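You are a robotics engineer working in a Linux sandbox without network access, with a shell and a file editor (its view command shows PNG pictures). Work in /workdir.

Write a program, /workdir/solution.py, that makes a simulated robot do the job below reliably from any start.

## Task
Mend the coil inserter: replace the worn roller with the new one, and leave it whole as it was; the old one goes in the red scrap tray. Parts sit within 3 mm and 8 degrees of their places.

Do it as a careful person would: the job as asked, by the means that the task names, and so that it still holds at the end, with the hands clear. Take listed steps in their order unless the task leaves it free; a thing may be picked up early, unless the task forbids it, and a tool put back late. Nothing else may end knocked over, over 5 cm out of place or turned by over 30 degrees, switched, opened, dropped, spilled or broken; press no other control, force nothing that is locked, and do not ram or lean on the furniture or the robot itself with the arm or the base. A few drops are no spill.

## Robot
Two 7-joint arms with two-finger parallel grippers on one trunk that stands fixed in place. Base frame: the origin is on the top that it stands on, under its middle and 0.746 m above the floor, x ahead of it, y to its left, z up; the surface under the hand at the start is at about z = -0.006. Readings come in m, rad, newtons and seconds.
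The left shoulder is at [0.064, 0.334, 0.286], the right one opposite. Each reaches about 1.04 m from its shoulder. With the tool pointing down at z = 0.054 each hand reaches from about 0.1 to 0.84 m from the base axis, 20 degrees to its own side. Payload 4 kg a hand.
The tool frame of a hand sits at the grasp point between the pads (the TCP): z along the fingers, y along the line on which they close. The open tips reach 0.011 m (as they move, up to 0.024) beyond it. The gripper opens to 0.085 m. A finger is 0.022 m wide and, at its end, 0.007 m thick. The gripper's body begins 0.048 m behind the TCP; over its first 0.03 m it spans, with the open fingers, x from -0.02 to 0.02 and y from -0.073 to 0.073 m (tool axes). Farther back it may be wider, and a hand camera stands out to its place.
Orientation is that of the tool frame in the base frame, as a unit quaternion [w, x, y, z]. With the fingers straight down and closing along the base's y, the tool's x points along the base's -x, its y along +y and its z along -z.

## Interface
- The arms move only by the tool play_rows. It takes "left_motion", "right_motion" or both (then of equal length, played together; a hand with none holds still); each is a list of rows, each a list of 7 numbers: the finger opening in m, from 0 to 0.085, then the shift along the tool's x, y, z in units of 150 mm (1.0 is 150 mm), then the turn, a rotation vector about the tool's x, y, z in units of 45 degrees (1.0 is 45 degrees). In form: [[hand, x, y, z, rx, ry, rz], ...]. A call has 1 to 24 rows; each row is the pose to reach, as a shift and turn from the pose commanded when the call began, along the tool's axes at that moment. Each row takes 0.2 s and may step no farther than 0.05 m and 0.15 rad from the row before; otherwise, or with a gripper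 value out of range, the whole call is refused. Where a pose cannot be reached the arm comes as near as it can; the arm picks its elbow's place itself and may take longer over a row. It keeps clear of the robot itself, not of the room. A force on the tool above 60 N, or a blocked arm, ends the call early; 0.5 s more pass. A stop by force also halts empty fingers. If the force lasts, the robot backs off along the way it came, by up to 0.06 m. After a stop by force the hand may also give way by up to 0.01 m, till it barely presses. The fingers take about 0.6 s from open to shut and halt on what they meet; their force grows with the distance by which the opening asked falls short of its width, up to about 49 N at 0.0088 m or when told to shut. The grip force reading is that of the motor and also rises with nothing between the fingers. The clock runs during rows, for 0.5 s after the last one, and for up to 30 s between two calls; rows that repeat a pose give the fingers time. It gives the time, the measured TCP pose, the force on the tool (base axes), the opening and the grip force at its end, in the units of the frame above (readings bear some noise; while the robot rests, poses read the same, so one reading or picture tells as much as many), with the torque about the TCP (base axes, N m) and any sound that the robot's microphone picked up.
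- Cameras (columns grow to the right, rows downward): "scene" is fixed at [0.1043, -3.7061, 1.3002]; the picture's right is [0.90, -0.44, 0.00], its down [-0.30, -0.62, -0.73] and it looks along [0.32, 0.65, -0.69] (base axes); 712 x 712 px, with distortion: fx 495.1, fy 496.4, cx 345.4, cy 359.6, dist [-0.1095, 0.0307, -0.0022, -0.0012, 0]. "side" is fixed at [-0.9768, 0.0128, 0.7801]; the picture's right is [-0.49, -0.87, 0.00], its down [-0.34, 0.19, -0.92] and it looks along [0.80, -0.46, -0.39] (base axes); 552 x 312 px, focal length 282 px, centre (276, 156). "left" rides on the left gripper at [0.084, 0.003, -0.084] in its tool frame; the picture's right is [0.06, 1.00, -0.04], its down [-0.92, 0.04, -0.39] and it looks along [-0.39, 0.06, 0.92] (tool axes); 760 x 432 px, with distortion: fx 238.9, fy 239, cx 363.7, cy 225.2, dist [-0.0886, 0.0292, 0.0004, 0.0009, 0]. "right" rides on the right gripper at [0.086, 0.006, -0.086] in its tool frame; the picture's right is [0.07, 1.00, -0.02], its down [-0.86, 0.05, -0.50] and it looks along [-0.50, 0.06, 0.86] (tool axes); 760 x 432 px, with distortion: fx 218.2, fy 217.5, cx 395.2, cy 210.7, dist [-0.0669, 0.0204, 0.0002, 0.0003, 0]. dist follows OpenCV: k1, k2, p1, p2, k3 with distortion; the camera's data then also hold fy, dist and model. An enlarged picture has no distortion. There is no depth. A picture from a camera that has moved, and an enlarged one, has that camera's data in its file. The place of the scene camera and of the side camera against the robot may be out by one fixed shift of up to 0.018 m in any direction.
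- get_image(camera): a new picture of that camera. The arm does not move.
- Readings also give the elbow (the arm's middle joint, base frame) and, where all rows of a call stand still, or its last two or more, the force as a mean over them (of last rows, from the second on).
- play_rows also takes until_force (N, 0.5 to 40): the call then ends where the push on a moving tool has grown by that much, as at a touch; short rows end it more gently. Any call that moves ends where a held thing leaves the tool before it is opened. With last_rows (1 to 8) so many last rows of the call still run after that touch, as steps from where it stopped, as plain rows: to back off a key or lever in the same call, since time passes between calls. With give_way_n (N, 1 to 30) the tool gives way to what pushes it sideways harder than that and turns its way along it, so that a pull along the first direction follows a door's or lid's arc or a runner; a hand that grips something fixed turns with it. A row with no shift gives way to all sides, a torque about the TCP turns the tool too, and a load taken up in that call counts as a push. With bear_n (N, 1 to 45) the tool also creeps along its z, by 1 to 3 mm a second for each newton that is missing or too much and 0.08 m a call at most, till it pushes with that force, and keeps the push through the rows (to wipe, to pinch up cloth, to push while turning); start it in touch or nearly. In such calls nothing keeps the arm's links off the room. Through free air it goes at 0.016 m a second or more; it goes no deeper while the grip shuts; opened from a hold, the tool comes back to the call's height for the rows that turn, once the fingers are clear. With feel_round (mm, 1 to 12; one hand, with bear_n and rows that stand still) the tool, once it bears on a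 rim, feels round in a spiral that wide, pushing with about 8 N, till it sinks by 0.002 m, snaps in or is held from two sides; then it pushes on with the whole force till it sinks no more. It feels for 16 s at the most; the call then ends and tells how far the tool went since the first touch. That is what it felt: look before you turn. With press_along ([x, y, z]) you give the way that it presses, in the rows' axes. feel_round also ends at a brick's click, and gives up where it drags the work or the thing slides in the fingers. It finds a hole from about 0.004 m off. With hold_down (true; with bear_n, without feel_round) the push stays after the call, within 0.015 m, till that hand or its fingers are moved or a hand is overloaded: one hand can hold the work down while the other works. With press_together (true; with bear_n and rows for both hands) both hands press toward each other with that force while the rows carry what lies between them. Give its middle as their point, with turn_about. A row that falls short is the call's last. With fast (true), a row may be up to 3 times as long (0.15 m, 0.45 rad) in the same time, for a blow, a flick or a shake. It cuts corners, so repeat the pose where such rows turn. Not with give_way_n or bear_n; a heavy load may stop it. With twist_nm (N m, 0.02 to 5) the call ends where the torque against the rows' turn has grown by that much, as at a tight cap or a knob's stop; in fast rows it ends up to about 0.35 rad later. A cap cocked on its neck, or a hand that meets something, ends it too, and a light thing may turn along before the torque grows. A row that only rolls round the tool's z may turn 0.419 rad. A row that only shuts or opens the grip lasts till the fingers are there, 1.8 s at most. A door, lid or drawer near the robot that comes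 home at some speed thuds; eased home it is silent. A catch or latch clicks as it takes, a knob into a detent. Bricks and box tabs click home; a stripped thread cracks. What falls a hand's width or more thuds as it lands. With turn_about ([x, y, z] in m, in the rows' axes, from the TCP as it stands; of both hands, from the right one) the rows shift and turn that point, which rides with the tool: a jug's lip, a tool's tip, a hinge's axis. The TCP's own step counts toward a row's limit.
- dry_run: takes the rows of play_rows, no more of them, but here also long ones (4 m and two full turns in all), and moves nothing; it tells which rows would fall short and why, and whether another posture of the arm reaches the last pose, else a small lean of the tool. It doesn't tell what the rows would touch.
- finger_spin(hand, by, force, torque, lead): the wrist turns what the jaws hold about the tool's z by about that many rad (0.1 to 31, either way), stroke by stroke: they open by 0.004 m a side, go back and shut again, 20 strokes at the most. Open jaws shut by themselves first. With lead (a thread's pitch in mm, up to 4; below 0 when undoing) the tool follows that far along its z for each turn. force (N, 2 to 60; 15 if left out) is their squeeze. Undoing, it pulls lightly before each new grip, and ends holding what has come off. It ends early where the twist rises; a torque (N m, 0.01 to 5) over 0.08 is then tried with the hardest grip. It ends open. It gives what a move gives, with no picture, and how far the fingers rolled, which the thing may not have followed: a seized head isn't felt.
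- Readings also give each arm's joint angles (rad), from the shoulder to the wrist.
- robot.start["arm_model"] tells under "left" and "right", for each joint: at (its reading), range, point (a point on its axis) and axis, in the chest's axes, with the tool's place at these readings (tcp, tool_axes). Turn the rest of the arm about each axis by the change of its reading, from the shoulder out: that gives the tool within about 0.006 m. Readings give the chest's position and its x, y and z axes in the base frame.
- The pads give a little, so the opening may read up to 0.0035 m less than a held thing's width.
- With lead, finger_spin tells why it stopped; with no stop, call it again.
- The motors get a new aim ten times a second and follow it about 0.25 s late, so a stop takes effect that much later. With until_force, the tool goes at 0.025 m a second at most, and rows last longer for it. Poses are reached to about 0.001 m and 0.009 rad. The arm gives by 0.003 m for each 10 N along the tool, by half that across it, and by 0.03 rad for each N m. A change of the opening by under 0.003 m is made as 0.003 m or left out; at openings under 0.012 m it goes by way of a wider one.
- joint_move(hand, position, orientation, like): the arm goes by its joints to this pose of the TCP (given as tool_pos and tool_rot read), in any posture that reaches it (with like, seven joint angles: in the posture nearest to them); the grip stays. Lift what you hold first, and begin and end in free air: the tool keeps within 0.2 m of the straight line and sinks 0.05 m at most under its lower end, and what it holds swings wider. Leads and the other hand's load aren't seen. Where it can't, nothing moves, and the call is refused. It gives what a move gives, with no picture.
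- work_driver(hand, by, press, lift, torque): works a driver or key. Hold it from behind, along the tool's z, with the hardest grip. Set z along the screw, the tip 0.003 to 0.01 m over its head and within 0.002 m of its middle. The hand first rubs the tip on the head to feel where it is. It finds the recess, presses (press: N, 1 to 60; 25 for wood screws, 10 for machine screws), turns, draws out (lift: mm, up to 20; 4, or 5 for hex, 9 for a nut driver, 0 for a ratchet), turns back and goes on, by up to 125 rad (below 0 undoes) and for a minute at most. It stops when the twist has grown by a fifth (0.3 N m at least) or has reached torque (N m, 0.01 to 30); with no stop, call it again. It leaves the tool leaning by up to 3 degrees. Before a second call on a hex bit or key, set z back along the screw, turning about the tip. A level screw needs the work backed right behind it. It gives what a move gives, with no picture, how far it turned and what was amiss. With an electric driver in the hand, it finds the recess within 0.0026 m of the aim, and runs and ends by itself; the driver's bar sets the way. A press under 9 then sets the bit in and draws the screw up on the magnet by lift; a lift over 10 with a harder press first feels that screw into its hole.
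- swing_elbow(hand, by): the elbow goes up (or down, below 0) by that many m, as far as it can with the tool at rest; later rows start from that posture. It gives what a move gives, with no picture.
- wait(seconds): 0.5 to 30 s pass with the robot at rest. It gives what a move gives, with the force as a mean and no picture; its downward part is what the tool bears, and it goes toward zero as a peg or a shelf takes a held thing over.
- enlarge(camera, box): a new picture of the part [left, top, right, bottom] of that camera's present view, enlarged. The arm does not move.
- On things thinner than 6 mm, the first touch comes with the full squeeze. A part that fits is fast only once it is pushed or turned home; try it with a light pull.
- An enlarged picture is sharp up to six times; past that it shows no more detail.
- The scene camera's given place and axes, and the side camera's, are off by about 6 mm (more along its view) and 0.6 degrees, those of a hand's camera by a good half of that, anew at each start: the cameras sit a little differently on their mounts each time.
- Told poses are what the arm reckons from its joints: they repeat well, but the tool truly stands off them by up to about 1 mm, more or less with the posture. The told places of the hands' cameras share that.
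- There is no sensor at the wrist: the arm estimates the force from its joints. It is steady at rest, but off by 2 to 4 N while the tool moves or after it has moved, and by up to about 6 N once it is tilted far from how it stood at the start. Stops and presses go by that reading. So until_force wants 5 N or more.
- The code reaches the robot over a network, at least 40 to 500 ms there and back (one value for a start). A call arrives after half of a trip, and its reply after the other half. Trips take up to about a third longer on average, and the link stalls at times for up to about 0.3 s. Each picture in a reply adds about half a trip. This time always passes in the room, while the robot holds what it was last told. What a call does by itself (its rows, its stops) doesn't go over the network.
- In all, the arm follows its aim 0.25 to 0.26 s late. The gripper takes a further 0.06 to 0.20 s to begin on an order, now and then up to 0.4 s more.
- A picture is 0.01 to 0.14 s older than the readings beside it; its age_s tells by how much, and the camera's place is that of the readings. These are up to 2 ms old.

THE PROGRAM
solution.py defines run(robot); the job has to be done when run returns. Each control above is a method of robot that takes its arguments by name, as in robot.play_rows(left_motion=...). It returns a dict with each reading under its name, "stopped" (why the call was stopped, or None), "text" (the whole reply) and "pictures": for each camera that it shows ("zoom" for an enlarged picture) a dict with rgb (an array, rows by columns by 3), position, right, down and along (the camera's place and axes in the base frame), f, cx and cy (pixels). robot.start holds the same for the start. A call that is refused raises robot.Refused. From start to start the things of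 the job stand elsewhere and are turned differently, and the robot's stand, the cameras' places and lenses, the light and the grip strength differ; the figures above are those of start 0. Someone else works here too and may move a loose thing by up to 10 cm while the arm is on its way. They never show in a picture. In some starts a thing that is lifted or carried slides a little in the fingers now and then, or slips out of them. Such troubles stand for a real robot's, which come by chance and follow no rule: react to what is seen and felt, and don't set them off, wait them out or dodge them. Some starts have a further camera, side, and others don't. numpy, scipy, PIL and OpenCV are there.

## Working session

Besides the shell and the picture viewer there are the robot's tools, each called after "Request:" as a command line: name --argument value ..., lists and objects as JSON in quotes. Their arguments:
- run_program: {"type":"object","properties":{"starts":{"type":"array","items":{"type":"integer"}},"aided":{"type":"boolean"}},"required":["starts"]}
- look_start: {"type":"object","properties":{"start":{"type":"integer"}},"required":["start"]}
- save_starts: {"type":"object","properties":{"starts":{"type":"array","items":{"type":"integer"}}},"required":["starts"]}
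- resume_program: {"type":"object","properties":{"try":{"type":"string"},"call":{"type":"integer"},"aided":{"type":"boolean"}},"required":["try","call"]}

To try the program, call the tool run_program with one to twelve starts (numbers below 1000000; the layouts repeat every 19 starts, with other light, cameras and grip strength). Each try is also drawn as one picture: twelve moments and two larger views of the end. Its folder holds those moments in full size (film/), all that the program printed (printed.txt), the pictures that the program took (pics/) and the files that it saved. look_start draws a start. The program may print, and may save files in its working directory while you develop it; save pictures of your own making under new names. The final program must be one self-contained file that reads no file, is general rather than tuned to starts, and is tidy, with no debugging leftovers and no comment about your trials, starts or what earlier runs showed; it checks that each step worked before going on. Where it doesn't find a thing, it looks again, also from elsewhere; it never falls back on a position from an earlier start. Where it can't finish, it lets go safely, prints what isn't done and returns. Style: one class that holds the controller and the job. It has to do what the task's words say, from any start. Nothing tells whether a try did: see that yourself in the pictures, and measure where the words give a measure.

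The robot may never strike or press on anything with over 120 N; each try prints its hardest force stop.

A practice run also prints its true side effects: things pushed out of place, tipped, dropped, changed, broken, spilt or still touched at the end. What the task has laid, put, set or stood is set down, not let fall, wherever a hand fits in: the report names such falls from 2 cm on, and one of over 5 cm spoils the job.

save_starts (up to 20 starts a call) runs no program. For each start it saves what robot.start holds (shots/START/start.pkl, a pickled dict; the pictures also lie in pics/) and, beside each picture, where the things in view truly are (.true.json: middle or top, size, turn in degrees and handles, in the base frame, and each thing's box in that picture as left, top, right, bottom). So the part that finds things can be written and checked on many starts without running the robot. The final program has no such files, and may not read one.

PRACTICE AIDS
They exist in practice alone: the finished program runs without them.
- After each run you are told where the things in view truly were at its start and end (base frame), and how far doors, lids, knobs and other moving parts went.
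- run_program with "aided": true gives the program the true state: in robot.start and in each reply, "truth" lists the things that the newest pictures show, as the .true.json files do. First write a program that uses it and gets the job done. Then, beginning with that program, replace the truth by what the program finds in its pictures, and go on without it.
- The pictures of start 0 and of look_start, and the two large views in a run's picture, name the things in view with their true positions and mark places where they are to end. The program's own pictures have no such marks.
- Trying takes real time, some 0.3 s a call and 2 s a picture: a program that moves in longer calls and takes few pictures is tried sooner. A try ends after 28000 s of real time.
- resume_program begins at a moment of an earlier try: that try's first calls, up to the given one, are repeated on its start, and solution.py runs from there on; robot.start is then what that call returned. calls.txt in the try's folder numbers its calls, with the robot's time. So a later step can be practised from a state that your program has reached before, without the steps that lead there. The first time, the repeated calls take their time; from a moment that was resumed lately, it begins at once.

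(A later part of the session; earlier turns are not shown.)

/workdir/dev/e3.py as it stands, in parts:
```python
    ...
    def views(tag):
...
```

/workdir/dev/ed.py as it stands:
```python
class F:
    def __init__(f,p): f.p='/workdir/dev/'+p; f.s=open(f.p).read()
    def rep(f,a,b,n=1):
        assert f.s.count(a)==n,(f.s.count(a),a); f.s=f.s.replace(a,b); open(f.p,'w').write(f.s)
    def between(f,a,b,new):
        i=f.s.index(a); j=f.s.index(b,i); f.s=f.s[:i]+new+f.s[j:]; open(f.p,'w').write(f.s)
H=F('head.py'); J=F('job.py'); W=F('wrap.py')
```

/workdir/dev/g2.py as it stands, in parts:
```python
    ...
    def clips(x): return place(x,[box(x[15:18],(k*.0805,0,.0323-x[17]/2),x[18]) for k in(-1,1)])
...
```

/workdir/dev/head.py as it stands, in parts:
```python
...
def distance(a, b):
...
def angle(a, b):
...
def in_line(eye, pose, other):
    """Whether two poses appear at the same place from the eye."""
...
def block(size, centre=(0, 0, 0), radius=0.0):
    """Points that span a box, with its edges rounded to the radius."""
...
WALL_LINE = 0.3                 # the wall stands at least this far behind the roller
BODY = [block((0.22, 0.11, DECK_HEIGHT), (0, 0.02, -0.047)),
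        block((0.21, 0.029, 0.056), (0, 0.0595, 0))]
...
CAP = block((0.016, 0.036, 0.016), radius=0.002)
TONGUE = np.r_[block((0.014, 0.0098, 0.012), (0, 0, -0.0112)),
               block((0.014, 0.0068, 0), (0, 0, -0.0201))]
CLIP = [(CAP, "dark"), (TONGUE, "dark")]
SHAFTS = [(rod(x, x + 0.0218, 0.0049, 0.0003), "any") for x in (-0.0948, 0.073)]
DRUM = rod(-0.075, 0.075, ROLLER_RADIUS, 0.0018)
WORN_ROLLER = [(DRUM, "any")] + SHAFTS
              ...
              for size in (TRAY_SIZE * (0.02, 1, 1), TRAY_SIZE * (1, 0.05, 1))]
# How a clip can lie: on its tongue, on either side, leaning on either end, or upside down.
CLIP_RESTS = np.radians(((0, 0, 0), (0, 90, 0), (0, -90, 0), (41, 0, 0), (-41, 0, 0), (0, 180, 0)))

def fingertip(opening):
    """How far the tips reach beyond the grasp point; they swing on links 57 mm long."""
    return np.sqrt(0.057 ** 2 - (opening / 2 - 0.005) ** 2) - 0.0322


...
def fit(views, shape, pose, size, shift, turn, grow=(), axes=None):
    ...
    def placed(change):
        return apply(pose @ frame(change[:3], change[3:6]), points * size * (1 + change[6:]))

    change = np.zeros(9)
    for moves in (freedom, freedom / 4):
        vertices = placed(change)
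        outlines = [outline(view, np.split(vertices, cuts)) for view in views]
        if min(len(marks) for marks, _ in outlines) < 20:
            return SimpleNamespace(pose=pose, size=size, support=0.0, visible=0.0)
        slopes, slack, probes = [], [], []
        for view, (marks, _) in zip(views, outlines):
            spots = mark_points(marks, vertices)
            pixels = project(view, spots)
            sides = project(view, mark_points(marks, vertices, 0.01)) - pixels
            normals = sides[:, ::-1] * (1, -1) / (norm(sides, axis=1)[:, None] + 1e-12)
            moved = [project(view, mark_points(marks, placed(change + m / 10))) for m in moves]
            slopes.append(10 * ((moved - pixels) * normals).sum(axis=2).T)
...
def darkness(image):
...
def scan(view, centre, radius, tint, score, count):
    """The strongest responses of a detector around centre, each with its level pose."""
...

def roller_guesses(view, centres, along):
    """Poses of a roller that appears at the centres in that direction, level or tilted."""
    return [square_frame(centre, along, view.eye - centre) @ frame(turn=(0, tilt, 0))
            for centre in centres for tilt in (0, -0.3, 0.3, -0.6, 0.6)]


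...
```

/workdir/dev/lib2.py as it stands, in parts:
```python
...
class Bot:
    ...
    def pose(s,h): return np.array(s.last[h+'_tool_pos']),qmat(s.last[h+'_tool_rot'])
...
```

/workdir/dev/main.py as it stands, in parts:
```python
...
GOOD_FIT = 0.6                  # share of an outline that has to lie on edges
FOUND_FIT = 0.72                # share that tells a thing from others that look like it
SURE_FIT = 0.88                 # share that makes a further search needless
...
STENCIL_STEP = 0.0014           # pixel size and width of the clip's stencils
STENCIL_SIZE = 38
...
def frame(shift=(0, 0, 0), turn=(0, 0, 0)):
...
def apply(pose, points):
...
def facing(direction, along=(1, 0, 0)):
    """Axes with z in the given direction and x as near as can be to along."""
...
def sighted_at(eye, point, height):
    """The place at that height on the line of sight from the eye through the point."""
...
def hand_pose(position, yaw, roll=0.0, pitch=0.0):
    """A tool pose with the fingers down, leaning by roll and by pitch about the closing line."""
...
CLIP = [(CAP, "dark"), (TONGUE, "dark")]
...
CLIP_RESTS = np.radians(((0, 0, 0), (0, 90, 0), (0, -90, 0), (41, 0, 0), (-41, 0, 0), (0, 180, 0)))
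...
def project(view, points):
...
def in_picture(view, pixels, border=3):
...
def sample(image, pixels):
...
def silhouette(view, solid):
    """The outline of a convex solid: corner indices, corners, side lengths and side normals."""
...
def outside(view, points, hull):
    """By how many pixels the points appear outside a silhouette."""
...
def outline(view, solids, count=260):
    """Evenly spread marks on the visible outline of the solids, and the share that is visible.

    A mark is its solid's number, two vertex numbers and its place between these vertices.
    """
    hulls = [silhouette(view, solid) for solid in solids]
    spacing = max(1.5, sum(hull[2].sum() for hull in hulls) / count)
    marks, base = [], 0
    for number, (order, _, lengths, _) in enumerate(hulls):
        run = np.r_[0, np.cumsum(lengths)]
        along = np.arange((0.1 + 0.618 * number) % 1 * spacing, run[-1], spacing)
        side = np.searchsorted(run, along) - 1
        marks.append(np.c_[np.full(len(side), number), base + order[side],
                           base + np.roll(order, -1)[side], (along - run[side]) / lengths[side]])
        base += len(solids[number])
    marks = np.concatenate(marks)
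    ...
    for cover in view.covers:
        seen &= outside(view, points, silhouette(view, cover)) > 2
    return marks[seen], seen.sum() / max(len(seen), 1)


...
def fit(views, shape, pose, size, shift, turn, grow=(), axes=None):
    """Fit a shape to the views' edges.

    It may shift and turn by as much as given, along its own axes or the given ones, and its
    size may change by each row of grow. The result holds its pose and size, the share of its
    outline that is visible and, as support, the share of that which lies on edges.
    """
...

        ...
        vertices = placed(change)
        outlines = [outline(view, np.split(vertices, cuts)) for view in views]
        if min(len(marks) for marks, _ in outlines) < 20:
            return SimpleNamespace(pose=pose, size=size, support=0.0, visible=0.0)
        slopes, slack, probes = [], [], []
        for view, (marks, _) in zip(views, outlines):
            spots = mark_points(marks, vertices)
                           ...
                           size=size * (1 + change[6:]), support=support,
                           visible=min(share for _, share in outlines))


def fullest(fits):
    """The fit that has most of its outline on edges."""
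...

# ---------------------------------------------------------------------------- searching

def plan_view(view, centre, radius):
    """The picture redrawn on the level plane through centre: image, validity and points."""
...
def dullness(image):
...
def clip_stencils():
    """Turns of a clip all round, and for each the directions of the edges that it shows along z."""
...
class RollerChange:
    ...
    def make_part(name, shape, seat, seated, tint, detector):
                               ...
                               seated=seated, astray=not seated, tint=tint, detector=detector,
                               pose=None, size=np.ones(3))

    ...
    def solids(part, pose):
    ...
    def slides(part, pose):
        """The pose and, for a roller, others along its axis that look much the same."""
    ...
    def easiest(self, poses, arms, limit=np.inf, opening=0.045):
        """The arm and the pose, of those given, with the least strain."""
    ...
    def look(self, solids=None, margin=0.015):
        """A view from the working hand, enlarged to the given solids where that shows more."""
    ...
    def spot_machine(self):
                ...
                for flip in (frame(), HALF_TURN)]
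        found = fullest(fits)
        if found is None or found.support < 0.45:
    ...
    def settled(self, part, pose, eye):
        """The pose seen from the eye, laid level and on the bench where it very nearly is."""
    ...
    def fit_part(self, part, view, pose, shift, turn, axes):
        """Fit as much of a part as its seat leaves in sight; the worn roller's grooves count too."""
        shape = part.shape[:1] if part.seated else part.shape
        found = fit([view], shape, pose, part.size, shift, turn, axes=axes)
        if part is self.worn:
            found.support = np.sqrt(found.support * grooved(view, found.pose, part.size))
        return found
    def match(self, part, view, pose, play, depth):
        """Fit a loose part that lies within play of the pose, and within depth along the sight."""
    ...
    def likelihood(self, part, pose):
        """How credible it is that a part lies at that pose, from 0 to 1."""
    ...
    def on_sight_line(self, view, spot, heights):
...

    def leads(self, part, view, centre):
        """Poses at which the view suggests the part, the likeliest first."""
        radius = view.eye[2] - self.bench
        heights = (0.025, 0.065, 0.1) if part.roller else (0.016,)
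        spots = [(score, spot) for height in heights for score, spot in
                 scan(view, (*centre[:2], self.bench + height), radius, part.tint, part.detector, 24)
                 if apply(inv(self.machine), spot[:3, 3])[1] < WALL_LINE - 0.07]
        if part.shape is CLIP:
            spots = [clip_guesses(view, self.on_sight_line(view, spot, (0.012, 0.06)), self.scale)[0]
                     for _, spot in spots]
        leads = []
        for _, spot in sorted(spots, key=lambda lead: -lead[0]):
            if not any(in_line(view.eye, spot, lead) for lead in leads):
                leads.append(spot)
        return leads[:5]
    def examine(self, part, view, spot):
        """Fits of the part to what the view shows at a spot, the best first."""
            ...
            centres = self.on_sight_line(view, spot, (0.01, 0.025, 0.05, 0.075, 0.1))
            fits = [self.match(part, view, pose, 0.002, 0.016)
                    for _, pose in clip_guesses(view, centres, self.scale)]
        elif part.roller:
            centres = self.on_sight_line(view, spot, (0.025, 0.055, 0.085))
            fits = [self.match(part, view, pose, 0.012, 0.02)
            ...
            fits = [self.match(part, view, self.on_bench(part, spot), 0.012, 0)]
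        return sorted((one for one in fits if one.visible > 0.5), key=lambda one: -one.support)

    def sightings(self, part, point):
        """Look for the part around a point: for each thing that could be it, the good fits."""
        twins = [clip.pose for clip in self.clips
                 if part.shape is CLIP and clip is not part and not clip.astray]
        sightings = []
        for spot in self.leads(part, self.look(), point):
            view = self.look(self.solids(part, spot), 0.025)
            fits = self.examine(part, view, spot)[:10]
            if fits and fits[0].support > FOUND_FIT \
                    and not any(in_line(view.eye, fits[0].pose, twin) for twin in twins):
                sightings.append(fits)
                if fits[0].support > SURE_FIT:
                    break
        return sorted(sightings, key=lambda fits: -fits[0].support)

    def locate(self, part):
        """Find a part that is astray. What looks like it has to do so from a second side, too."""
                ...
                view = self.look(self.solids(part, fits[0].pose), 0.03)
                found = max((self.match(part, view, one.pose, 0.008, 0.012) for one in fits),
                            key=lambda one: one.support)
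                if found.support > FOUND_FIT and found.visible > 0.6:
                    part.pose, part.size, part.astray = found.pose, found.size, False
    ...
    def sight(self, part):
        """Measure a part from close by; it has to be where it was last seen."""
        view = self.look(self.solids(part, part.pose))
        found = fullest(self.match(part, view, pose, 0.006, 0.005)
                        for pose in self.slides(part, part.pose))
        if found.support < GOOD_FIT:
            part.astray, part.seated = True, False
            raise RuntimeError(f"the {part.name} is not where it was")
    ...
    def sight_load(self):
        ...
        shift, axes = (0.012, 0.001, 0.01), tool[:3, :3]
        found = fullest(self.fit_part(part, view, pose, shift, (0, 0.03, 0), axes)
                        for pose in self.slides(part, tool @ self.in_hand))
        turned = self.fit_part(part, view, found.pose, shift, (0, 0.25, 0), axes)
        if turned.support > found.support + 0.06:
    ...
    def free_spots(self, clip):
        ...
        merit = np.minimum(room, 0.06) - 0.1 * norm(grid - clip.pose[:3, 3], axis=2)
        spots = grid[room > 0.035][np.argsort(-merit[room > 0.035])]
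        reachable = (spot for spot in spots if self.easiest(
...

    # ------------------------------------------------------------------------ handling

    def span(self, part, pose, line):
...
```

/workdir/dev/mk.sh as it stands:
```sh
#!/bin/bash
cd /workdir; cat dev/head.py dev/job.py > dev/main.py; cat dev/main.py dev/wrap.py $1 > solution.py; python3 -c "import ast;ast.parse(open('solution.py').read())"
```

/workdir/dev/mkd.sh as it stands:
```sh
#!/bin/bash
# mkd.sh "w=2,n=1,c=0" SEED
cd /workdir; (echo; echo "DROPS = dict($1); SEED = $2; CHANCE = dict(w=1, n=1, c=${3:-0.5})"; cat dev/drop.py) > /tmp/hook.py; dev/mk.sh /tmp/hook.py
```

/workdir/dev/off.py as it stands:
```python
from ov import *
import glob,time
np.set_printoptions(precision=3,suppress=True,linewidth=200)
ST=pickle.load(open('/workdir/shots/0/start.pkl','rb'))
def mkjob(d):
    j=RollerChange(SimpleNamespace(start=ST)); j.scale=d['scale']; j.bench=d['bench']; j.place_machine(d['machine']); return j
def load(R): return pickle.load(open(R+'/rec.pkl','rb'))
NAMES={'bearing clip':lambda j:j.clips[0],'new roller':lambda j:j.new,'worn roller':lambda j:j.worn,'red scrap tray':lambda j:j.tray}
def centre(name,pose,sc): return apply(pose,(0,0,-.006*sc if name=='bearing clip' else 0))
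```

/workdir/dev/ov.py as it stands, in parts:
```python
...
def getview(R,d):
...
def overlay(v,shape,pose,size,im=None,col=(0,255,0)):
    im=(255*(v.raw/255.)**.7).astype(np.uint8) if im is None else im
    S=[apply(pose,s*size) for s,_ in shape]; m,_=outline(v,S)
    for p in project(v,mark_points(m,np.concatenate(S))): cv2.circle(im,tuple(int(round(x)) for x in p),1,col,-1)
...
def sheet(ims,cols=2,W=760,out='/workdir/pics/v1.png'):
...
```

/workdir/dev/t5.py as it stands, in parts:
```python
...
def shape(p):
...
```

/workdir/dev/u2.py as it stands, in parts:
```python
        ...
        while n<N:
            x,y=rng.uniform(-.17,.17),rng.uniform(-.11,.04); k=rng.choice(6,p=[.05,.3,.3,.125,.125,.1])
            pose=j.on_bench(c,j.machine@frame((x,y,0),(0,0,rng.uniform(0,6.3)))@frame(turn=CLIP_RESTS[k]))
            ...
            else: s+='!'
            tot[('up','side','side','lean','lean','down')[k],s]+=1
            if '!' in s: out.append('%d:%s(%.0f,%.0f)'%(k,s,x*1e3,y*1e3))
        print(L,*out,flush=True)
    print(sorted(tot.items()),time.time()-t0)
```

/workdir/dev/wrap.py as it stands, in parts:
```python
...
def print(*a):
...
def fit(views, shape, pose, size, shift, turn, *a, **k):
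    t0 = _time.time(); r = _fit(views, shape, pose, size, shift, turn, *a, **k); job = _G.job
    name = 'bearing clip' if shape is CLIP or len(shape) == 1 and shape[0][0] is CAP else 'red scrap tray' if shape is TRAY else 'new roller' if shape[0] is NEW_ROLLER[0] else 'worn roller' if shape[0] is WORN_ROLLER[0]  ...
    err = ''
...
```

View /workdir/pics/v1.png

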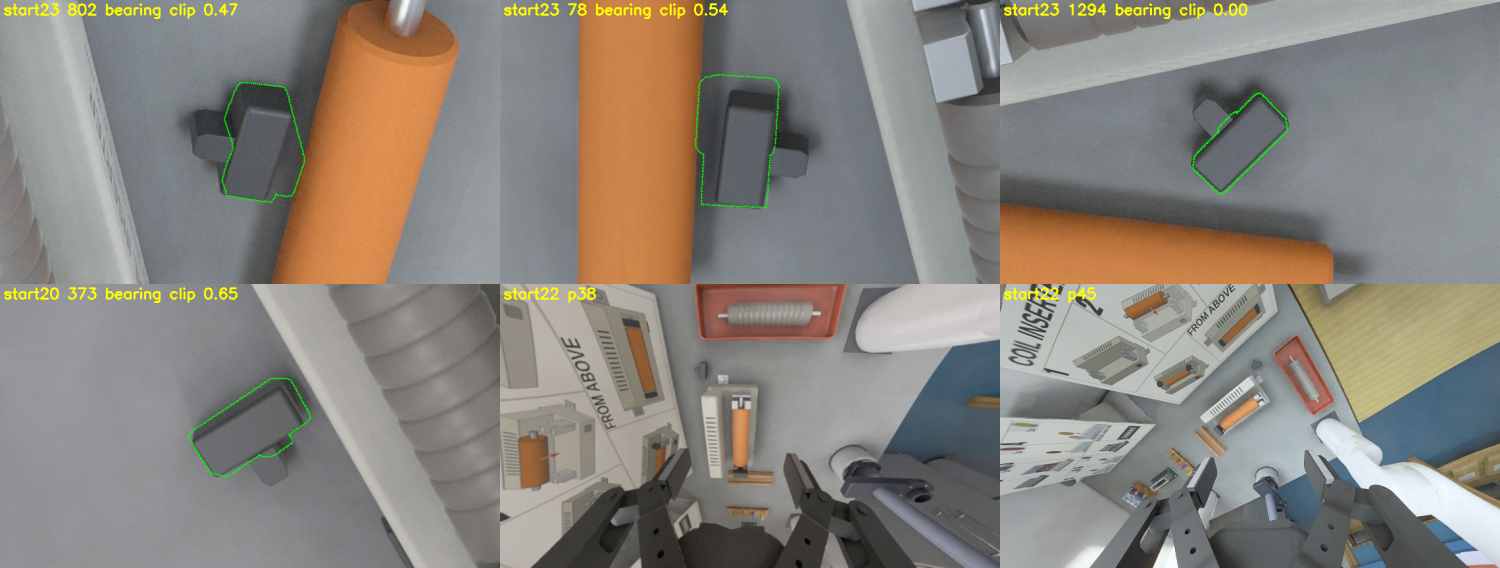

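```bash
cd /workdir/dev; cat > u3.py <<'E'
from off import *
Z=[];Wd=[];NEG=[]
for R in sorted(glob.glob('/workdir/runs/0*')):
    try: rec,views=load(R)
    except Exception: continue
    seen=set()
    for n,d in views.items():
        if 'clip' not in d['where'] or not d['truth'] or 'tool' not in d or not any(k in d['where'] for k in('locate','free_spots')): continue
        v=SimpleNamespace(**d['view']); wide=v.focal[0]<260; any_in=False
        for t in d['truth']:
            if t['name']!='bearing clip': continue
            c=np.array(t['centre']); px=project(v,c[None])[0]
            if not in_picture(v,px,10): continue
            any_in=True
            loc=apply(inv(d['machine']),c)
            if abs(loc[2]-.02)<.004 and abs(loc[1])<.004 or norm(c-d['tool'][:3,3])<.05: continue
            if any(outside(v,c[None],silhouette(v,s))[0]<6 for s in v.covers): continue
            key=(tuple(np.round(c/.004)),tuple(np.round(v.eye/.03)),wide)
            if key in seen: continue
            if wide: Wd.append((R,n,t)); seen.add(key)
            elif norm(px-v.extent/2)<110: Z.append((R,n,t)); seen.add(key)
        if not wide and not any_in: NEG.append((R,n))
import collections
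print(len(Z),len(Wd),len(NEG),collections.Counter(round(t['tilt']/10) for _,_,t in Z))
pickle.dump((Z,Wd,NEG),open('/tmp/clipset.pkl','wb')); print(Z[0])
E
python3 u3.py
```

```text
149 215 369 Counter({9: 105, 0: 35, 18: 7, 4: 2})
('/workdir/runs/009_start0', 68, {'name': 'bearing clip', 'centre': [0.088, -0.121, 0.007], 'size': [0.015, 0.034, 0.026], 'yaw': -9.0, 'tilt': 0, 'foot_top_z': [-0.006, 0.02]})
```

```bash
cd /workdir/dev; cat > u4.py <<'E'
from off import *
import main,functools
Z,Wd,NEG=pickle.load(open('/tmp/clipset.pkl','rb'))
load=functools.lru_cache(2)(load)
def feats(e,mode):
    c=e[1]+1j*e[0]
    if mode=='free': c=c*c/(abs(c)+1e-9)
    return np.array((c.real,c.imag),np.float32)
@functools.cache
def sten(mode):
    t,s=clip_stencils(); return t,np.array([feats(x.reshape(2,STENCIL_SIZE,-1),mode).ravel() for x in s])
UPS=np.array([frame(turn=r)[2,:3] for r in CLIP_RESTS])
def guesses(view,centres,scale,mode,sharp,eps,bonus):
    turns,stencils=sten(mode); margin,out=5,[]; width=STENCIL_SIZE+2*margin
    ticks=(np.arange(3*width)+.5)/3-width/2
    for centre in centres:
        axes=facing(centre-view.eye); across=axes[:,:2].T*STENCIL_STEP*scale
        grid=centre+np.stack(np.meshgrid(ticks,ticks),axis=-1).reshape(-1,2)@across
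        image=sample(view.image,project(view,grid).reshape(len(ticks),-1,2))
        if sharp:
            e=np.array(np.gradient(np.log(image.mean(2)+4)))*-1; m=norm(e,axis=0)
            s=np.maximum(m-sharp*cv2.blur(m,(7,7)),0); e=feats(e*s/(s+eps)/(m+1e-9),mode)
            e=e.reshape(2,width,3,width,3).mean((2,4)); e/=norm(e,axis=0)+.2
        else:
            e=np.array(np.gradient(dullness(cv2.resize(image,(width,width),interpolation=cv2.INTER_AREA)+4))); e/=norm(e,axis=0)+.06; e=feats(e,mode)
        win=np.moveaxis(sliding_window_view(e,(STENCIL_SIZE,)*2,(1,2)),0,2)
        merits=stencils@win.reshape(-1,stencils.shape[1]).T
        merits*=1+bonus*(((axes[2]@turns)@UPS.T).max(1)>.96)[:,None]
        for k in np.argsort(-merits.max(1))[:12]:
            r,c=divmod(merits[k].argmax(),2*margin+1); p=frame(centre+np.array((c-margin,r-margin))@across); p[:3,:3]=axes@turns[k]; out.append((merits[k].max(),p))
    return sorted(out,key=lambda g:-g[0])[:24]
def ok(v,p,t,sc,tol=.003,at=20):
    c=np.array(t['centre']); return norm(sighted_at(v.eye,centre('bearing clip',p,sc),c[2])-c)<tol and abs(np.degrees(np.arccos(np.clip(p[2,2],-1,1)))-t['tilt'])<at
if __name__=='__main__':
    V=eval(sys.argv[1]); res=np.zeros((len(V),2),int); rng=np.random.default_rng(0)
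    for R,n,t in Z:
        d=load(R)[1][n]; v=getview(R,d['view']); c=np.array(t['centre'])+np.r_[rng.normal(0,.002,2),0]
        cs=[sighted_at(v.eye,c,d['bench']+h) for h in(.01,.025,.05,.075,.1)]
        for k,a in enumerate(V):
            g=[ok(v,p,t,d['scale']) for _,p in guesses(v,cs,d['scale'],*a)]; res[k]+=g[0],any(g)
    for a,r in zip(V,res): print(a,r,len(Z))
E
time timeout 550 python3 u4.py "[('pol',0,0,0),('pol',0,0,.1),('pol',1,.005,.1),('free',1,.005,.1),('pol',1,.002,.1),('free',1,.002,.1),('free',1,.002,0)]"
```

```text
('pol', 0, 0, 0) [ 41 116] 149
('pol', 0, 0, 0.1) [ 70 124] 149
('pol', 1, 0.005, 0.1) [ 59 129] 149
('free', 1, 0.005, 0.1) [ 37 116] 149
('pol', 1, 0.002, 0.1) [ 54 126] 149
('free', 1, 0.002, 0.1) [ 36 114] 149
('free', 1, 0.002, 0) [24 99] 149
real	1m16.015s
user	2m30.005s
sys	0m0.210s
```

```bash
cd /workdir/dev; cat > u5.py <<'E'
from u4 import *
def render(turn):
    mask=np.zeros((4*STENCIL_SIZE,)*2,np.float32)
    for solid,_ in CLIP:
        flat=4*(solid@turn[:2].T/STENCIL_STEP+STENCIL_SIZE/2); cv2.fillConvexPoly(mask,cv2.convexHull(flat.astype(np.int32)),1)
    return np.array(np.gradient(cv2.resize(mask,(STENCIL_SIZE,)*2,interpolation=cv2.INTER_AREA)))
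RESTS=np.array([(frame(turn=(0,0,y))@frame(turn=r))[:3,:3] for r in CLIP_RESTS[[0,1,3,5]] for y in np.radians(range(0,360,10))])
def emap(view,centre,scale,mode,sharp,eps,sat,margin=5):
    width=STENCIL_SIZE+2*margin; ticks=(np.arange(3*width)+.5)/3-width/2
    axes=facing(centre-view.eye); across=axes[:,:2].T*STENCIL_STEP*scale
    grid=centre+np.stack(np.meshgrid(ticks,ticks),axis=-1).reshape(-1,2)@across
    image=sample(view.image,project(view,grid).reshape(len(ticks),-1,2))
    if sharp:
        e=np.array(np.gradient(np.log(image.mean(2)+4)))*-1; m=norm(e,axis=0)
        s=np.maximum(m-sharp*cv2.blur(m,(7,7)),0); e=feats(e*s/(s+eps)/(m+1e-9),mode)
        e=e.reshape(2,width,3,width,3).mean((2,4)); e/=norm(e,axis=0)+sat
    else:
        im=cv2.resize(image,(width,width),interpolation=cv2.INTER_AREA)+4
        e=np.array(np.gradient(dullness(im) if sat else -np.log(im.mean(2)))); e/=norm(e,axis=0)+eps; e=feats(e,mode)
    return np.moveaxis(sliding_window_view(e,(STENCIL_SIZE,)*2,(1,2)),0,2).reshape((2*margin+1)**2,-1),across
if __name__=='__main__':
    V=eval(sys.argv[1]); res=np.zeros((len(V),3,2),int); rng=np.random.default_rng(0); bad=[]
    for R,n,t in Z:
        d=load(R)[1][n]; v=getview(R,d['view']); c=np.array(t['centre'])+np.r_[rng.normal(0,.002,2),0]
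        S=[render(facing(c-v.eye).T@r) for r in RESTS]; L=np.array([norm(s,axis=0).sum() for s in S])
        F={m:np.array([feats(s,m).ravel() for s in S]) for m in('pol','free')}
        for k,a in enumerate(V):
            cs=[sighted_at(v.eye,c,d['bench']+h) for h in(.012,.05,.1)]; E=[emap(v,x,d['scale'],*a,margin=8) for x in cs]
            M=np.array([F[a[0]]@e.T for e,_ in E])
            for q,pw in enumerate((1,.75,.5)):
                m=M/L[:,None]**pw; g=[]
                for i in np.argsort(-m.max(2).ravel())[:10]:
                    h,o=divmod(i,len(S)); r,cc=divmod(m[h,o].argmax(),17); p=frame(cs[h]+np.array((cc-8,r-8))@E[h][1]); p[:3,:3]=RESTS[o]; g.append(ok(v,p,t,d['scale'],.004))
                res[k,q]+=g[0],any(g)
    for a,r in zip(V,res): print(a,*r,len(Z))
E
time timeout 550 python3 u5.py "[('pol',0,.06,1),('pol',0,.02,0),('pol',1,.005,.2),('pol',1,.005,.1),('pol',.7,.005,.2),('free',1,.005,.2),('free',1,.005,.1),('free',.7,.005,.2)]"
```

```text
('pol', 0, 0.06, 1) [ 67 128] [ 87 134] [106 135] 149
('pol', 0, 0.02, 0) [ 74 123] [ 97 128] [110 135] 149
('pol', 1, 0.005, 0.2) [ 71 119] [ 86 125] [ 94 133] 149
('pol', 1, 0.005, 0.1) [ 70 116] [ 87 125] [ 99 132] 149
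('pol', 0.7, 0.005, 0.2) [ 65 104] [ 78 119] [ 99 128] 149
('free', 1, 0.005, 0.2) [ 64 134] [ 80 136] [ 99 138] 149
('free', 1, 0.005, 0.1) [ 66 134] [ 78 136] [101 139] 149
('free', 0.7, 0.005, 0.2) [ 64 126] [ 79 136] [ 95 138] 149
real	0m19.310s
user	0m38.057s
sys	0m0.167s
```

```bash
cd /workdir/dev; cat > u6.py <<'E'
from u5 import *
def gs(v,c,d,K=12):
    S=[render(facing(c-v.eye).T@r) for r in RESTS]; L=np.array([norm(s,axis=0).sum() for s in S])
    cs=[sighted_at(v.eye,c,d['bench']+h) for h in(.012,.05,.08,.105)]; M=0
    for a in (('pol',0,.02,0),('free',1,.005,.1)):
        F=np.array([feats(s,a[0]).ravel() for s in S]); E=[emap(v,x,d['scale'],*a,margin=8) for x in cs]; M=M+np.array([F@e.T for e,_ in E])
    m=M/L[:,None]**.5; g=[]
    for i in np.argsort(-m.max(2).ravel())[:K]:
        h,o=divmod(i,len(S)); r,cc=divmod(m[h,o].argmax(),17); p=frame(cs[h]+np.array((cc-8,r-8))@E[h][1]); p[:3,:3]=RESTS[o]; g.append((m[h,o].max(),p))
    return g
ANY=[(s,'any') for s,_ in CLIP]
def fits(j,v,g,shape):
    out=[]
    for _,p in g:
        f=fit([v],shape,p,np.full(3,j.scale),(.003,.003,.016),(.1,.1,.15),axes=facing(p[:3,3]-v.eye,p[:3,0])); f.pose=j.settled(j.clips[0],f.pose,v.eye)
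        f.raw=f.support; f.support*=j.likelihood(j.clips[0],f.pose); f.L=norm(render(facing(p[:3,3]-v.eye).T@f.pose[:3,:3]),axis=0).sum(); out.append(f)
    return out
if __name__=='__main__':
    rng=np.random.default_rng(0); res=np.zeros((2,3),int); ims=[]; sup=[[],[]]; neg=[[],[]]
    for R,n,t in Z:
        d=load(R)[1][n]; v=getview(R,d['view']); c=np.array(t['centre'])+np.r_[rng.normal(0,.002,2),0]; j=mkjob(d); j.clips[0].seated=False; g=gs(v,c,d)
        for k,sh in enumerate((CLIP,ANY)):
            F=fits(j,v,g,sh)
            for q,pw in enumerate((0,.25,.5)):
                b=max(F,key=lambda f:f.support*f.L**pw); good=ok(v,b.pose,t,d['scale']) and abs(centre('bearing clip',b.pose,j.scale)[2]-c[2])<.008; res[k,q]+=good
            if good: sup[k].append(b.support)
        if not good:
            im=overlay(v,CLIP,b.pose,b.size); cv2.putText(im,'%s %d t%d %.2f z%.0f'%(R[-11:],n,t['tilt'],b.support,1e3*(b.pose[2,3]-c[2])),(5,40),0,1.2,(255,255,0),3); ims.append(im)
    for R,n in NEG[::4]:
        d=load(R)[1][n]; v=getview(R,d['view']); j=mkjob(d); j.clips[0].seated=False; g=gs(v,v.eye+v.axes@np.r_[(v.extent/2-v.centre)/v.focal,1],d)
        for k,sh in enumerate((CLIP,ANY)): neg[k].append(max(f.support for f in fits(j,v,g,sh)))
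    print(res,[np.percentile(s,(0,3,10,50)) for s in sup],[np.percentile(s,(50,90,97,100)) for s in neg]); sheet(ims[:20],5,300)
E
time timeout 570 python3 u6.py
```

```text
[[ 95  95 104]
 [100 103 112]] [array([0.628, 0.685, 0.746, 0.943]), array([0.745, 0.78 , 0.813, 0.947])] [array([0.52 , 0.748, 0.77 , 0.817]), array([0.555, 0.748, 0.794, 0.817])]
real	3m27.773s
user	6m51.768s
sys	0m0.814s
```

View /workdir/pics/v1.png

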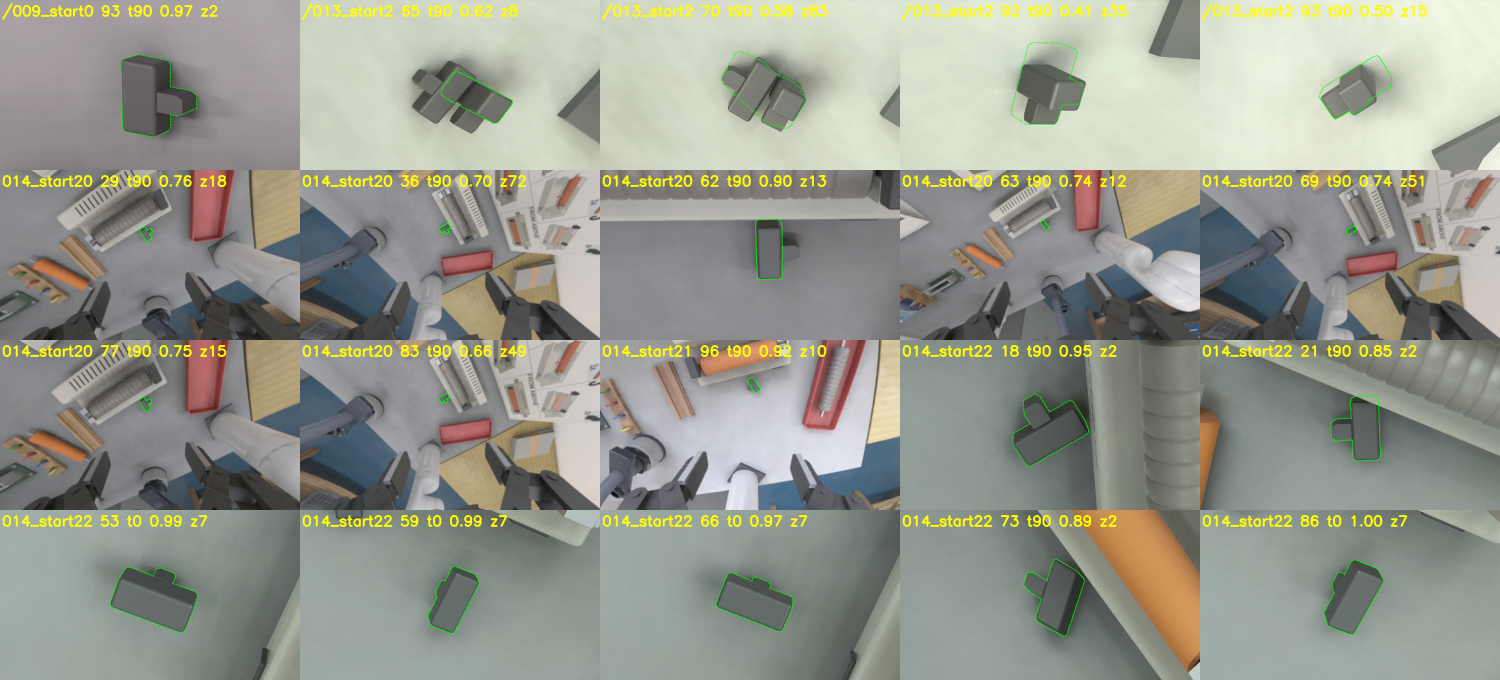

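```bash
cd /workdir/dev; sed -i 's/wide=v.focal\[0\]<260/wide=bool(np.any(v.dist))/' u3.py; python3 u3.py | head -1; cat > /tmp/e.py <<'E'
from ed import *
H.between("@functools.cache\ndef clip_stencils", "def roller_guesses", '''def edge_features(slope):
    """Complex slopes as channels: their direction with and without its sign."""
    unsigned = slope ** 2 / (np.abs(slope) + 1e-9)
    return np.array((slope.real, slope.imag, unsigned.real, unsigned.imag), np.float32)


def slope_of(image):
    down, right = np.gradient(image)
    return right + 1j * down


def clip_stencil(turn):
    """The edges that a clip, so turned, shows when it is seen along z."""
    mask = np.zeros((4 * STENCIL_SIZE,) * 2, np.float32)
    for solid, _ in CLIP:
        flat = 4 * (solid @ turn[:2].T / STENCIL_STEP + STENCIL_SIZE / 2)
        cv2.fillConvexPoly(mask, cv2.convexHull(flat.astype(np.int32)), 1)
    slope = slope_of(cv2.resize(mask, (STENCIL_SIZE,) * 2, interpolation=cv2.INTER_AREA))
    return edge_features(slope).ravel() / np.sqrt(np.abs(slope).sum())


def edge_windows(view, centre, across, margin):
    """The view's edges in windows of a stencil's size, shifted round centre by up to margin."""
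    width = STENCIL_SIZE + 2 * margin
    ticks = (np.arange(3 * width) + 0.5) / 3 - width / 2
    grid = centre + np.stack(np.meshgrid(ticks, ticks), axis=-1).reshape(-1, 2) @ across
    image = darkness(sample(view.image, project(view, grid).reshape(len(ticks), -1, 2)) + 4)
    soft = slope_of(cv2.resize(image, (width, width), interpolation=cv2.INTER_AREA))
    fine = slope_of(image)
    crest = np.maximum(np.abs(fine) - cv2.blur(np.abs(fine), (7, 7)), 0)
    sharp = edge_features(np.exp(1j * np.angle(fine)) * crest / (crest + 0.005))[2:]
    sharp = sharp.reshape(2, width, 3, width, 3).mean(axis=(2, 4))
    edges = np.r_[edge_features(soft / (np.abs(soft) + 0.02))[:2],
                  sharp / (norm(sharp, axis=0) + 0.1)]
    windows = sliding_window_view(edges, (STENCIL_SIZE,) * 2, (1, 2))
    return np.moveaxis(windows, 0, 2).reshape((2 * margin + 1) ** 2, -1)


def clip_guesses(view, centres, scale, tilts):
    """The poses of a clip that best explain the view at centres on one line of sight."""
    axes, margin, guesses = facing(centres[0] - view.eye), 8, []
    across = axes[:, :2].T * STENCIL_STEP * scale
    yaws = Rotation.from_rotvec(np.radians([(0, 0, yaw) for yaw in range(0, 360, 10)]))
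    turns = np.concatenate([(yaws * Rotation.from_rotvec(tilt)).as_matrix() for tilt in tilts])
    stencils = np.array([clip_stencil(axes.T @ turn) for turn in turns])
    for centre in centres:
        merits = stencils @ edge_windows(view, centre, across, margin).T
        for number in np.argsort(-merits.max(axis=1))[:6]:
            row, column = divmod(merits[number].argmax(), 2 * margin + 1)
            pose = frame(centre + np.array((column - margin, row - margin)) @ across)
            pose[:3, :3] = turns[number]
            guesses.append((merits[number].max(), pose))
    return sorted(guesses, key=lambda guess: -guess[0])[:12]


''')
H.between("# How a clip can lie", "\n\ndef fingertip", '''# How a clip lies on a level top: on its tongue, side, corner, end or back; and how it may be
# propped up elsewhere.
CLIP_RESTS = np.radians(((0, 0, 0), (0, 90, 0), (41, 0, 0), (90, 0, 0), (0, 180, 0)))
CLIP_SLANTS = np.radians([(tilt * np.cos(way), tilt * np.sin(way), 0)
                          for tilt, count in ((25, 3), (55, 5), (90, 6), (125, 5), (155, 3))
                          for way in (np.arange(count) + 0.5) * np.pi / count])
''')
H.rep('''CLIP = [(CAP, "dark"), (TONGUE, "dark")]
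''','''CLIP = [(CAP, "dark"), (TONGUE, "dark")]
SHADED_CLIP = [(CAP, "any"), (TONGUE, "any")]
''')
J.between("    def leads(", "        leads = []", '''    def leads(self, part, view, centre):
        """Poses at which the view suggests the part, the likeliest first."""
        radius, heights = view.eye[2] - self.bench, (0.025, 0.065, 0.1) if part.roller else (0.016,)
        others = part.decoys + [clip.pose for clip in self.clips
                                if part.shape is CLIP and not clip.astray]
        spots = [(score, spot) for height in heights for score, spot in
                 scan(view, (*centre[:2], self.bench + height), radius, part.tint, part.detector, 30)
                 if apply(inv(self.machine), spot[:3, 3])[1] < LEAFLET_LINE
                 and not any(in_line(view.eye, spot, other) for other in others)]
        if part.shape is CLIP:
            spots = [clip_guesses(view, self.on_sight_line(view, spot, (0.012, 0.06)), self.scale,
                                  CLIP_RESTS)[0]
                     for _, spot in spots if distance(spot, part.pose) < CLIP_RANGE]
''')
J.rep('''            fits = [self.match(part, view, pose, 0.002, 0.016)
                    for _, pose in clip_guesses(view, centres, self.scale)]
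''','''            fits = [self.match(part, view, pose, 0.002, 0.016)
                    for tilts in (CLIP_RESTS, CLIP_SLANTS)
                    for _, pose in clip_guesses(view, centres, self.scale, tilts)]
''')
J.rep("pose=None, size=np.ones(3))","pose=None, size=np.ones(3), decoys=[])")
H.rep('''BODY = [block(''','''LEAFLET_LINE = 0.2              # what appears farther back than this is printed on a leaflet
CLIP_RANGE = 0.3                # how far from its last place a clip is sought
BODY = [block(''')
J.rep('''        shape = part.shape[:1] if part.seated else part.shape
''','''        shape = part.shape[:1] if part.seated else part.shape
        if shape is CLIP and part.astray:
            shape = SHADED_CLIP
''')
H.rep('''support=0.0, visible=0.0)''','''support=0.0, visible=0.0, length=0.0)''')
W.rep("shape is CLIP or len(shape) == 1 and shape[0][0] is CAP","shape[0][0] is CAP")
E
PYTHONPATH=. python3 /tmp/e.py; sed -i 's/support=0.0, visible=0.0, length=0.0/support=0.0, visible=0.0/' head.py; ./mk.sh
cat > u7.py <<'E'
from off import *
import functools
Z,Wd,NEG=pickle.load(open('/tmp/clipset.pkl','rb')); load=functools.lru_cache(2)(load)
def blob(image):
    return image
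ranks=[]; ims=[]; t0=time.time()
for R,n,t in Wd[::2]:
    d=load(R)[1][n]; v=getview(R,d['view']); c=np.array(t['centre']); j=mkjob(d); p=j.clips[0]; p.seated=False; p.astray=True
    if norm((c-d['tool'][:3,3])[:2])>.16: continue
    p.pose=frame(c+(0.03,.03,.05)); o=[np.array(x['centre']) for x in d['truth'] if x['name']=='bearing clip' and x['centre']!=t['centre']]
    if o: j.clips[1].pose=frame(o[0]+(0,0,.005))
    L=j.leads(p,v,d['tool'][:3,3]); r=[k for k,s in enumerate(L) if norm(sighted_at(v.eye,s[:3,3],c[2])-c)<.015]; ranks.append(r[0] if r else 9)
    if not r:
        sc=scan(v,(*d['tool'][:2,3],j.bench+.016),v.eye[2]-j.bench,p.tint,p.detector,30); r=[k for k,(_,s) in enumerate(sc) if norm(sighted_at(v.eye,s[:3,3],c[2])-c)<.015]
        im=(255*(v.raw/255.)**.7).astype(np.uint8); cv2.circle(im,tuple(project(v,c[None])[0].astype(int)),25,(255,0,0),2)
        for s in L: cv2.circle(im,tuple(project(v,s[None,:3,3])[0].astype(int)),15,(0,255,0),2)
        cv2.putText(im,'%s %d %s'%(R[-11:],n,r),(5,40),0,1.2,(255,255,0),3); ims.append(im)
print(np.bincount(ranks),(time.time()-t0)/len(ranks)); sheet(ims[:12],4,375)
E
timeout 570 python3 u7.py
```

```text
122 275 369 Counter({9: 89, 0: 25, 18: 6, 4: 2})
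[110   7   0   1   1   0   0   0   0   2] 1.0197883755707544
```

View /workdir/pics/v1.png

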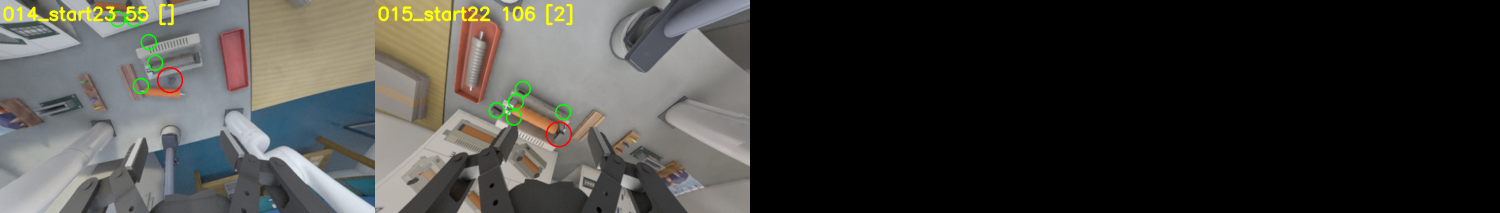

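```bash
cd /workdir/dev; cat > /tmp/e.py <<'E'
from ed import *
H.rep('''    """Evenly spread marks on the visible outline of the solids, and the share that is visible.
''','''    """Evenly spread marks on the visible outline of the solids, its share and its length.
''')
H.rep("    return marks[seen], seen.sum() / max(len(seen), 1)\n","    return marks[seen], seen.sum() / max(len(seen), 1), seen.sum() * spacing\n")
H.rep('''        outlines = [outline(view, np.split(vertices, cuts)) for view in views]
        if min(len(marks) for marks, _ in outlines) < 20:
            return SimpleNamespace(pose=pose, size=size, support=0.0, visible=0.0)
''','''        outlines, shares, lengths = zip(*(outline(one, np.split(vertices, cuts)) for one in views))
        if min(len(marks) for marks in outlines) < 20:
            return SimpleNamespace(pose=pose, size=size, support=0.0, visible=0.0, length=0.0)
''')
H.rep("for view, (marks, _) in zip(views, outlines):","for view, marks in zip(views, outlines):")
H.rep("visible=min(share for _, share in outlines))","visible=min(shares), length=sum(lengths))")
H.rep('''The result holds its pose and size, the share of its
    outline that is visible and, as support, the share of that which lies on edges.''','''The result holds its pose and size, the share and the
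    length of its outline that are visible and, as support, the share of that which lies on edges.''')
E
PYTHONPATH=. python3 /tmp/e.py; ./mk.sh; sed -i 's/m,_=outline/m,*_=outline/' ov.py
cat > u8.py <<'E'
from off import *
import functools
Z,Wd,NEG=pickle.load(open('/tmp/clipset.pkl','rb')); load=functools.lru_cache(2)(load); rng=np.random.default_rng(0); out=[]
for R,n,t in Z:
    d=load(R)[1][n]; v=getview(R,d['view']); c=np.array(t['centre']); j=mkjob(d); p=j.clips[0]; p.seated=False; p.astray=True
    F=j.examine(p,v,frame(c+np.r_[rng.normal(0,.002,2),0]))
    for f in F:
        x=centre('bearing clip',f.pose,j.scale); f.ok=norm(sighted_at(v.eye,x,c[2])-c)<.005 and abs(x[2]-c[2])<.01 and abs(np.degrees(np.arccos(np.clip(f.pose[2,2],-1,1)))-t['tilt'])<20
    out.append((R,n,t,F))
pickle.dump(out,open('/tmp/u8.pkl','wb'))
print(len(out),'any',sum(any(f.ok for f in F) for *_,F in out))
for a,pw in((0,0),(0,.5),(0,1),(.2,1),(.35,1),(.5,1)): print(a,pw,sum(max(F,key=lambda f:(f.support-a)*f.length**pw).ok for *_,F in out if F))
ims=[]; S=[]
for R,n,t,F in out:
    b=max(F,key=lambda f:(f.support-.35)*f.length)
    if b.ok: S.append(b.support); continue
    v=getview(R,load(R)[1][n]['view']); im=overlay(v,CLIP,b.pose,b.size); cv2.putText(im,'%s %d t%d %.2f/%.2f z%.0f'%(R[-11:],n,t['tilt'],b.support,max([f.support for f in F if f.ok],default=0),1e3*(b.pose[2,3]-t['centre'][2])),(5,40),0,1.1,(255,255,0),3); ims.append(im)
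print(np.percentile(S,(0,3,10,50))); sheet(ims[:15],5,300)
E
time timeout 570 python3 u8.py
```

```text
122 any 118
0 0 104
0 0.5 114
0 1 112
0.2 1 114
0.35 1 115
0.5 1 113
[0.702 0.809 0.836 0.955]
real	3m11.240s
user	5m5.863s
sys	0m0.615s
```

View /workdir/pics/v1.png

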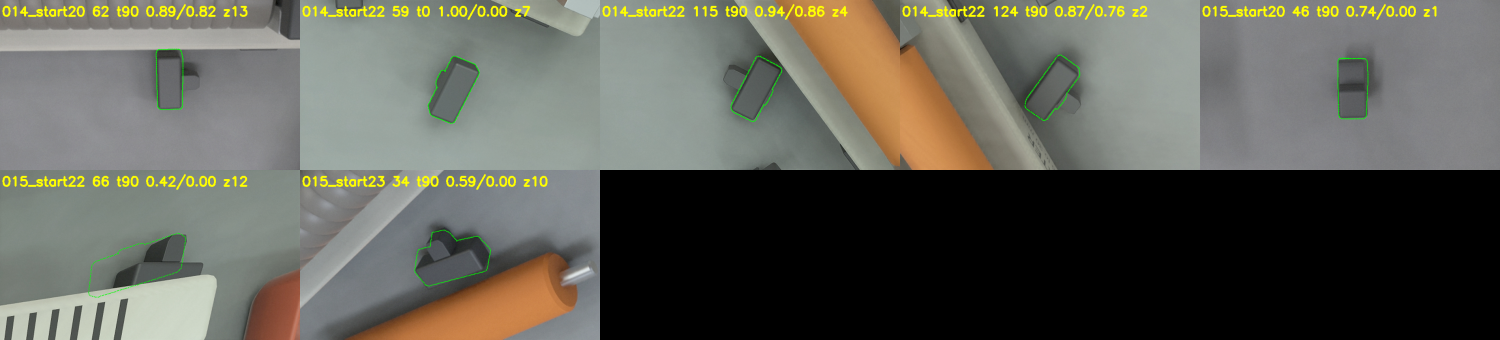

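```bash
cd /workdir/dev; cat > /tmp/e.py <<'E'
from ed import *
H.between("def fullest(", "\n\n# ---------------------------------------------------------------------------- searching", '''def evidence(found):
    """How much of the picture a fit explains."""
    return max(found.support - 0.35, 0.001) * found.length
''')
J.rep("found = fullest(fits)","found = max(fits, key=evidence, default=None)")
J.rep('''        found = fullest(self.match(part, view, pose, 0.006, 0.005)
                        for pose in self.slides(part, part.pose))
        if found.support < GOOD_FIT:
''','''        found = max((self.match(part, view, pose, 0.006, 0.005)
                     for pose in self.slides(part, part.pose)), key=evidence)
        if found.support < GOOD_FIT:
            part.misses.append(part.pose)
''')
J.rep('''        found = fullest(self.fit_part(part, view, pose, shift, (0, 0.03, 0), axes)
                        for pose in self.slides(part, tool @ self.in_hand))
''','''        found = max((self.fit_part(part, view, pose, shift, (0, 0.03, 0), axes)
                     for pose in self.slides(part, tool @ self.in_hand)), key=evidence)
''')
J.rep("decoys=[]","misses=[]")
J.rep("if shape is CLIP and part.astray:","if shape is CLIP and part is not self.load:")
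J.rep('''        others = part.decoys + [clip.pose for clip in self.clips
                                if part.shape is CLIP and not clip.astray]
''','')
J.rep('''                 if apply(inv(self.machine), spot[:3, 3])[1] < LEAFLET_LINE
                 and not any(in_line(view.eye, spot, other) for other in others)]
''','''                 if apply(inv(self.machine), spot[:3, 3])[1] < LEAFLET_LINE]
''')
J.rep('''                     for _, spot in spots if distance(spot, part.pose) < CLIP_RANGE]
''','''                     for _, spot in spots
                     if distance(spot, part.pose) < CLIP_RANGE and not self.known_clip(view, spot)]
''')
J.rep('''    def leads(self''','''    def known_clip(self, view, spot):
        return any(in_line(view.eye, spot, clip.pose) for clip in self.clips if not clip.astray)

    def leads(self''')
J.rep("return sorted((one for one in fits if one.visible > 0.5), key=lambda one: -one.support)","return sorted((one for one in fits if one.visible > 0.5), key=evidence, reverse=True)")
J.between("        twins = [clip.pose", "        return sorted(sightings", '''        sightings = []
        for spot in self.leads(part, self.look(), point):
            view = self.look(self.solids(part, spot), 0.025)
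            fits = self.examine(part, view, spot)[:10]
            if not fits or part.shape is CLIP and self.known_clip(view, fits[0].pose):
                continue
            if fits[0].support > SURE_FIT:
                return [fits] + sightings
            missed = any(in_line(view.eye, fits[0].pose, miss) for miss in part.misses)
            if fits[0].support > FOUND_FIT and not missed:
                sightings.append(fits)
''')
J.rep('''                found = max((self.match(part, view, one.pose, 0.008, 0.012) for one in fits),
                            key=lambda one: one.support)
''','''                _, found = max(((one, self.match(part, view, one.pose, 0.008, 0.012)) for one in fits),
                               key=lambda pair: evidence(pair[0]) * evidence(pair[1]))
''')
J.between("        spots = grid[room > 0.035]", "\n    # ------------------------------------------------------------------------ handling", '''        merit[(room < 0.035) | (grid[..., 0] < 0.1) | (norm(grid[..., :2], axis=2) < 0.15)] = -1
        spots = []
        while len(spots) < 8 and merit.max() > -1:
            spot = grid[np.unravel_index(merit.argmax(), merit.shape)]
            merit[norm(grid - spot, axis=2) < 0.035] = -1
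            poses = [hand_pose(spot + (0, 0, 0.04), yaw) for yaw in (0, 2.1, 4.2)]
            if self.easiest(poses, self.arms, 0.3):
                spots.append(spot)
        return spots
''')
E
PYTHONPATH=. python3 /tmp/e.py; cd ..; dev/mkd.sh "c=3" 1; cd dev; sed -i "s/k=rng.choice(6,p=\[.05,.3,.3,.125,.125,.1\])/k=rng.choice(5,p=[.05,.6,.15,.1,.1])/; s/('up','side','side','lean','lean','down')/('up','side','lean','end','down')/; s/        print(L,\*out,flush=True)/        print(L,len(j.free_spots(c)),*out,end=' | ')/" u2.py;  timeout 550 python3 u2.py 2 10
```

```text
5 8 2:D!(158,-76) | 4 8 1:D!(-20,-65) | 3 8 | 1 8 | 0 6 4:yyyy!(124,-73) | 2 8 | 18 8 | 17 8 | 16 8 | 14 8 1:D!(146,31) | 13 8 | 10 8 0:u!(-157,-44) | [(('down', 'xxU'), 6), (('down', 'yyU'), 5), (('down', 'yyyU'), 5), (('down', 'yyyy!'), 1), (('end', 'xU'), 12), (('end', 'xxU'), 2), (('end', 'xyU'), 4), (('end', 'zxU'), 3), (('lean', 'D!'), 1), (('lean', 'xU'), 3), (('lean', 'yU'), 9), (('lean', 'zyU'), 1), (('side', 'D!'), 2), (('side', 'yU'), 13), (('side', 'yyU'), 32), (('side', 'zyU'), 15), (('up', 'U'), 5), (('up', 'u!'), 1)] 150.49125289916992
```

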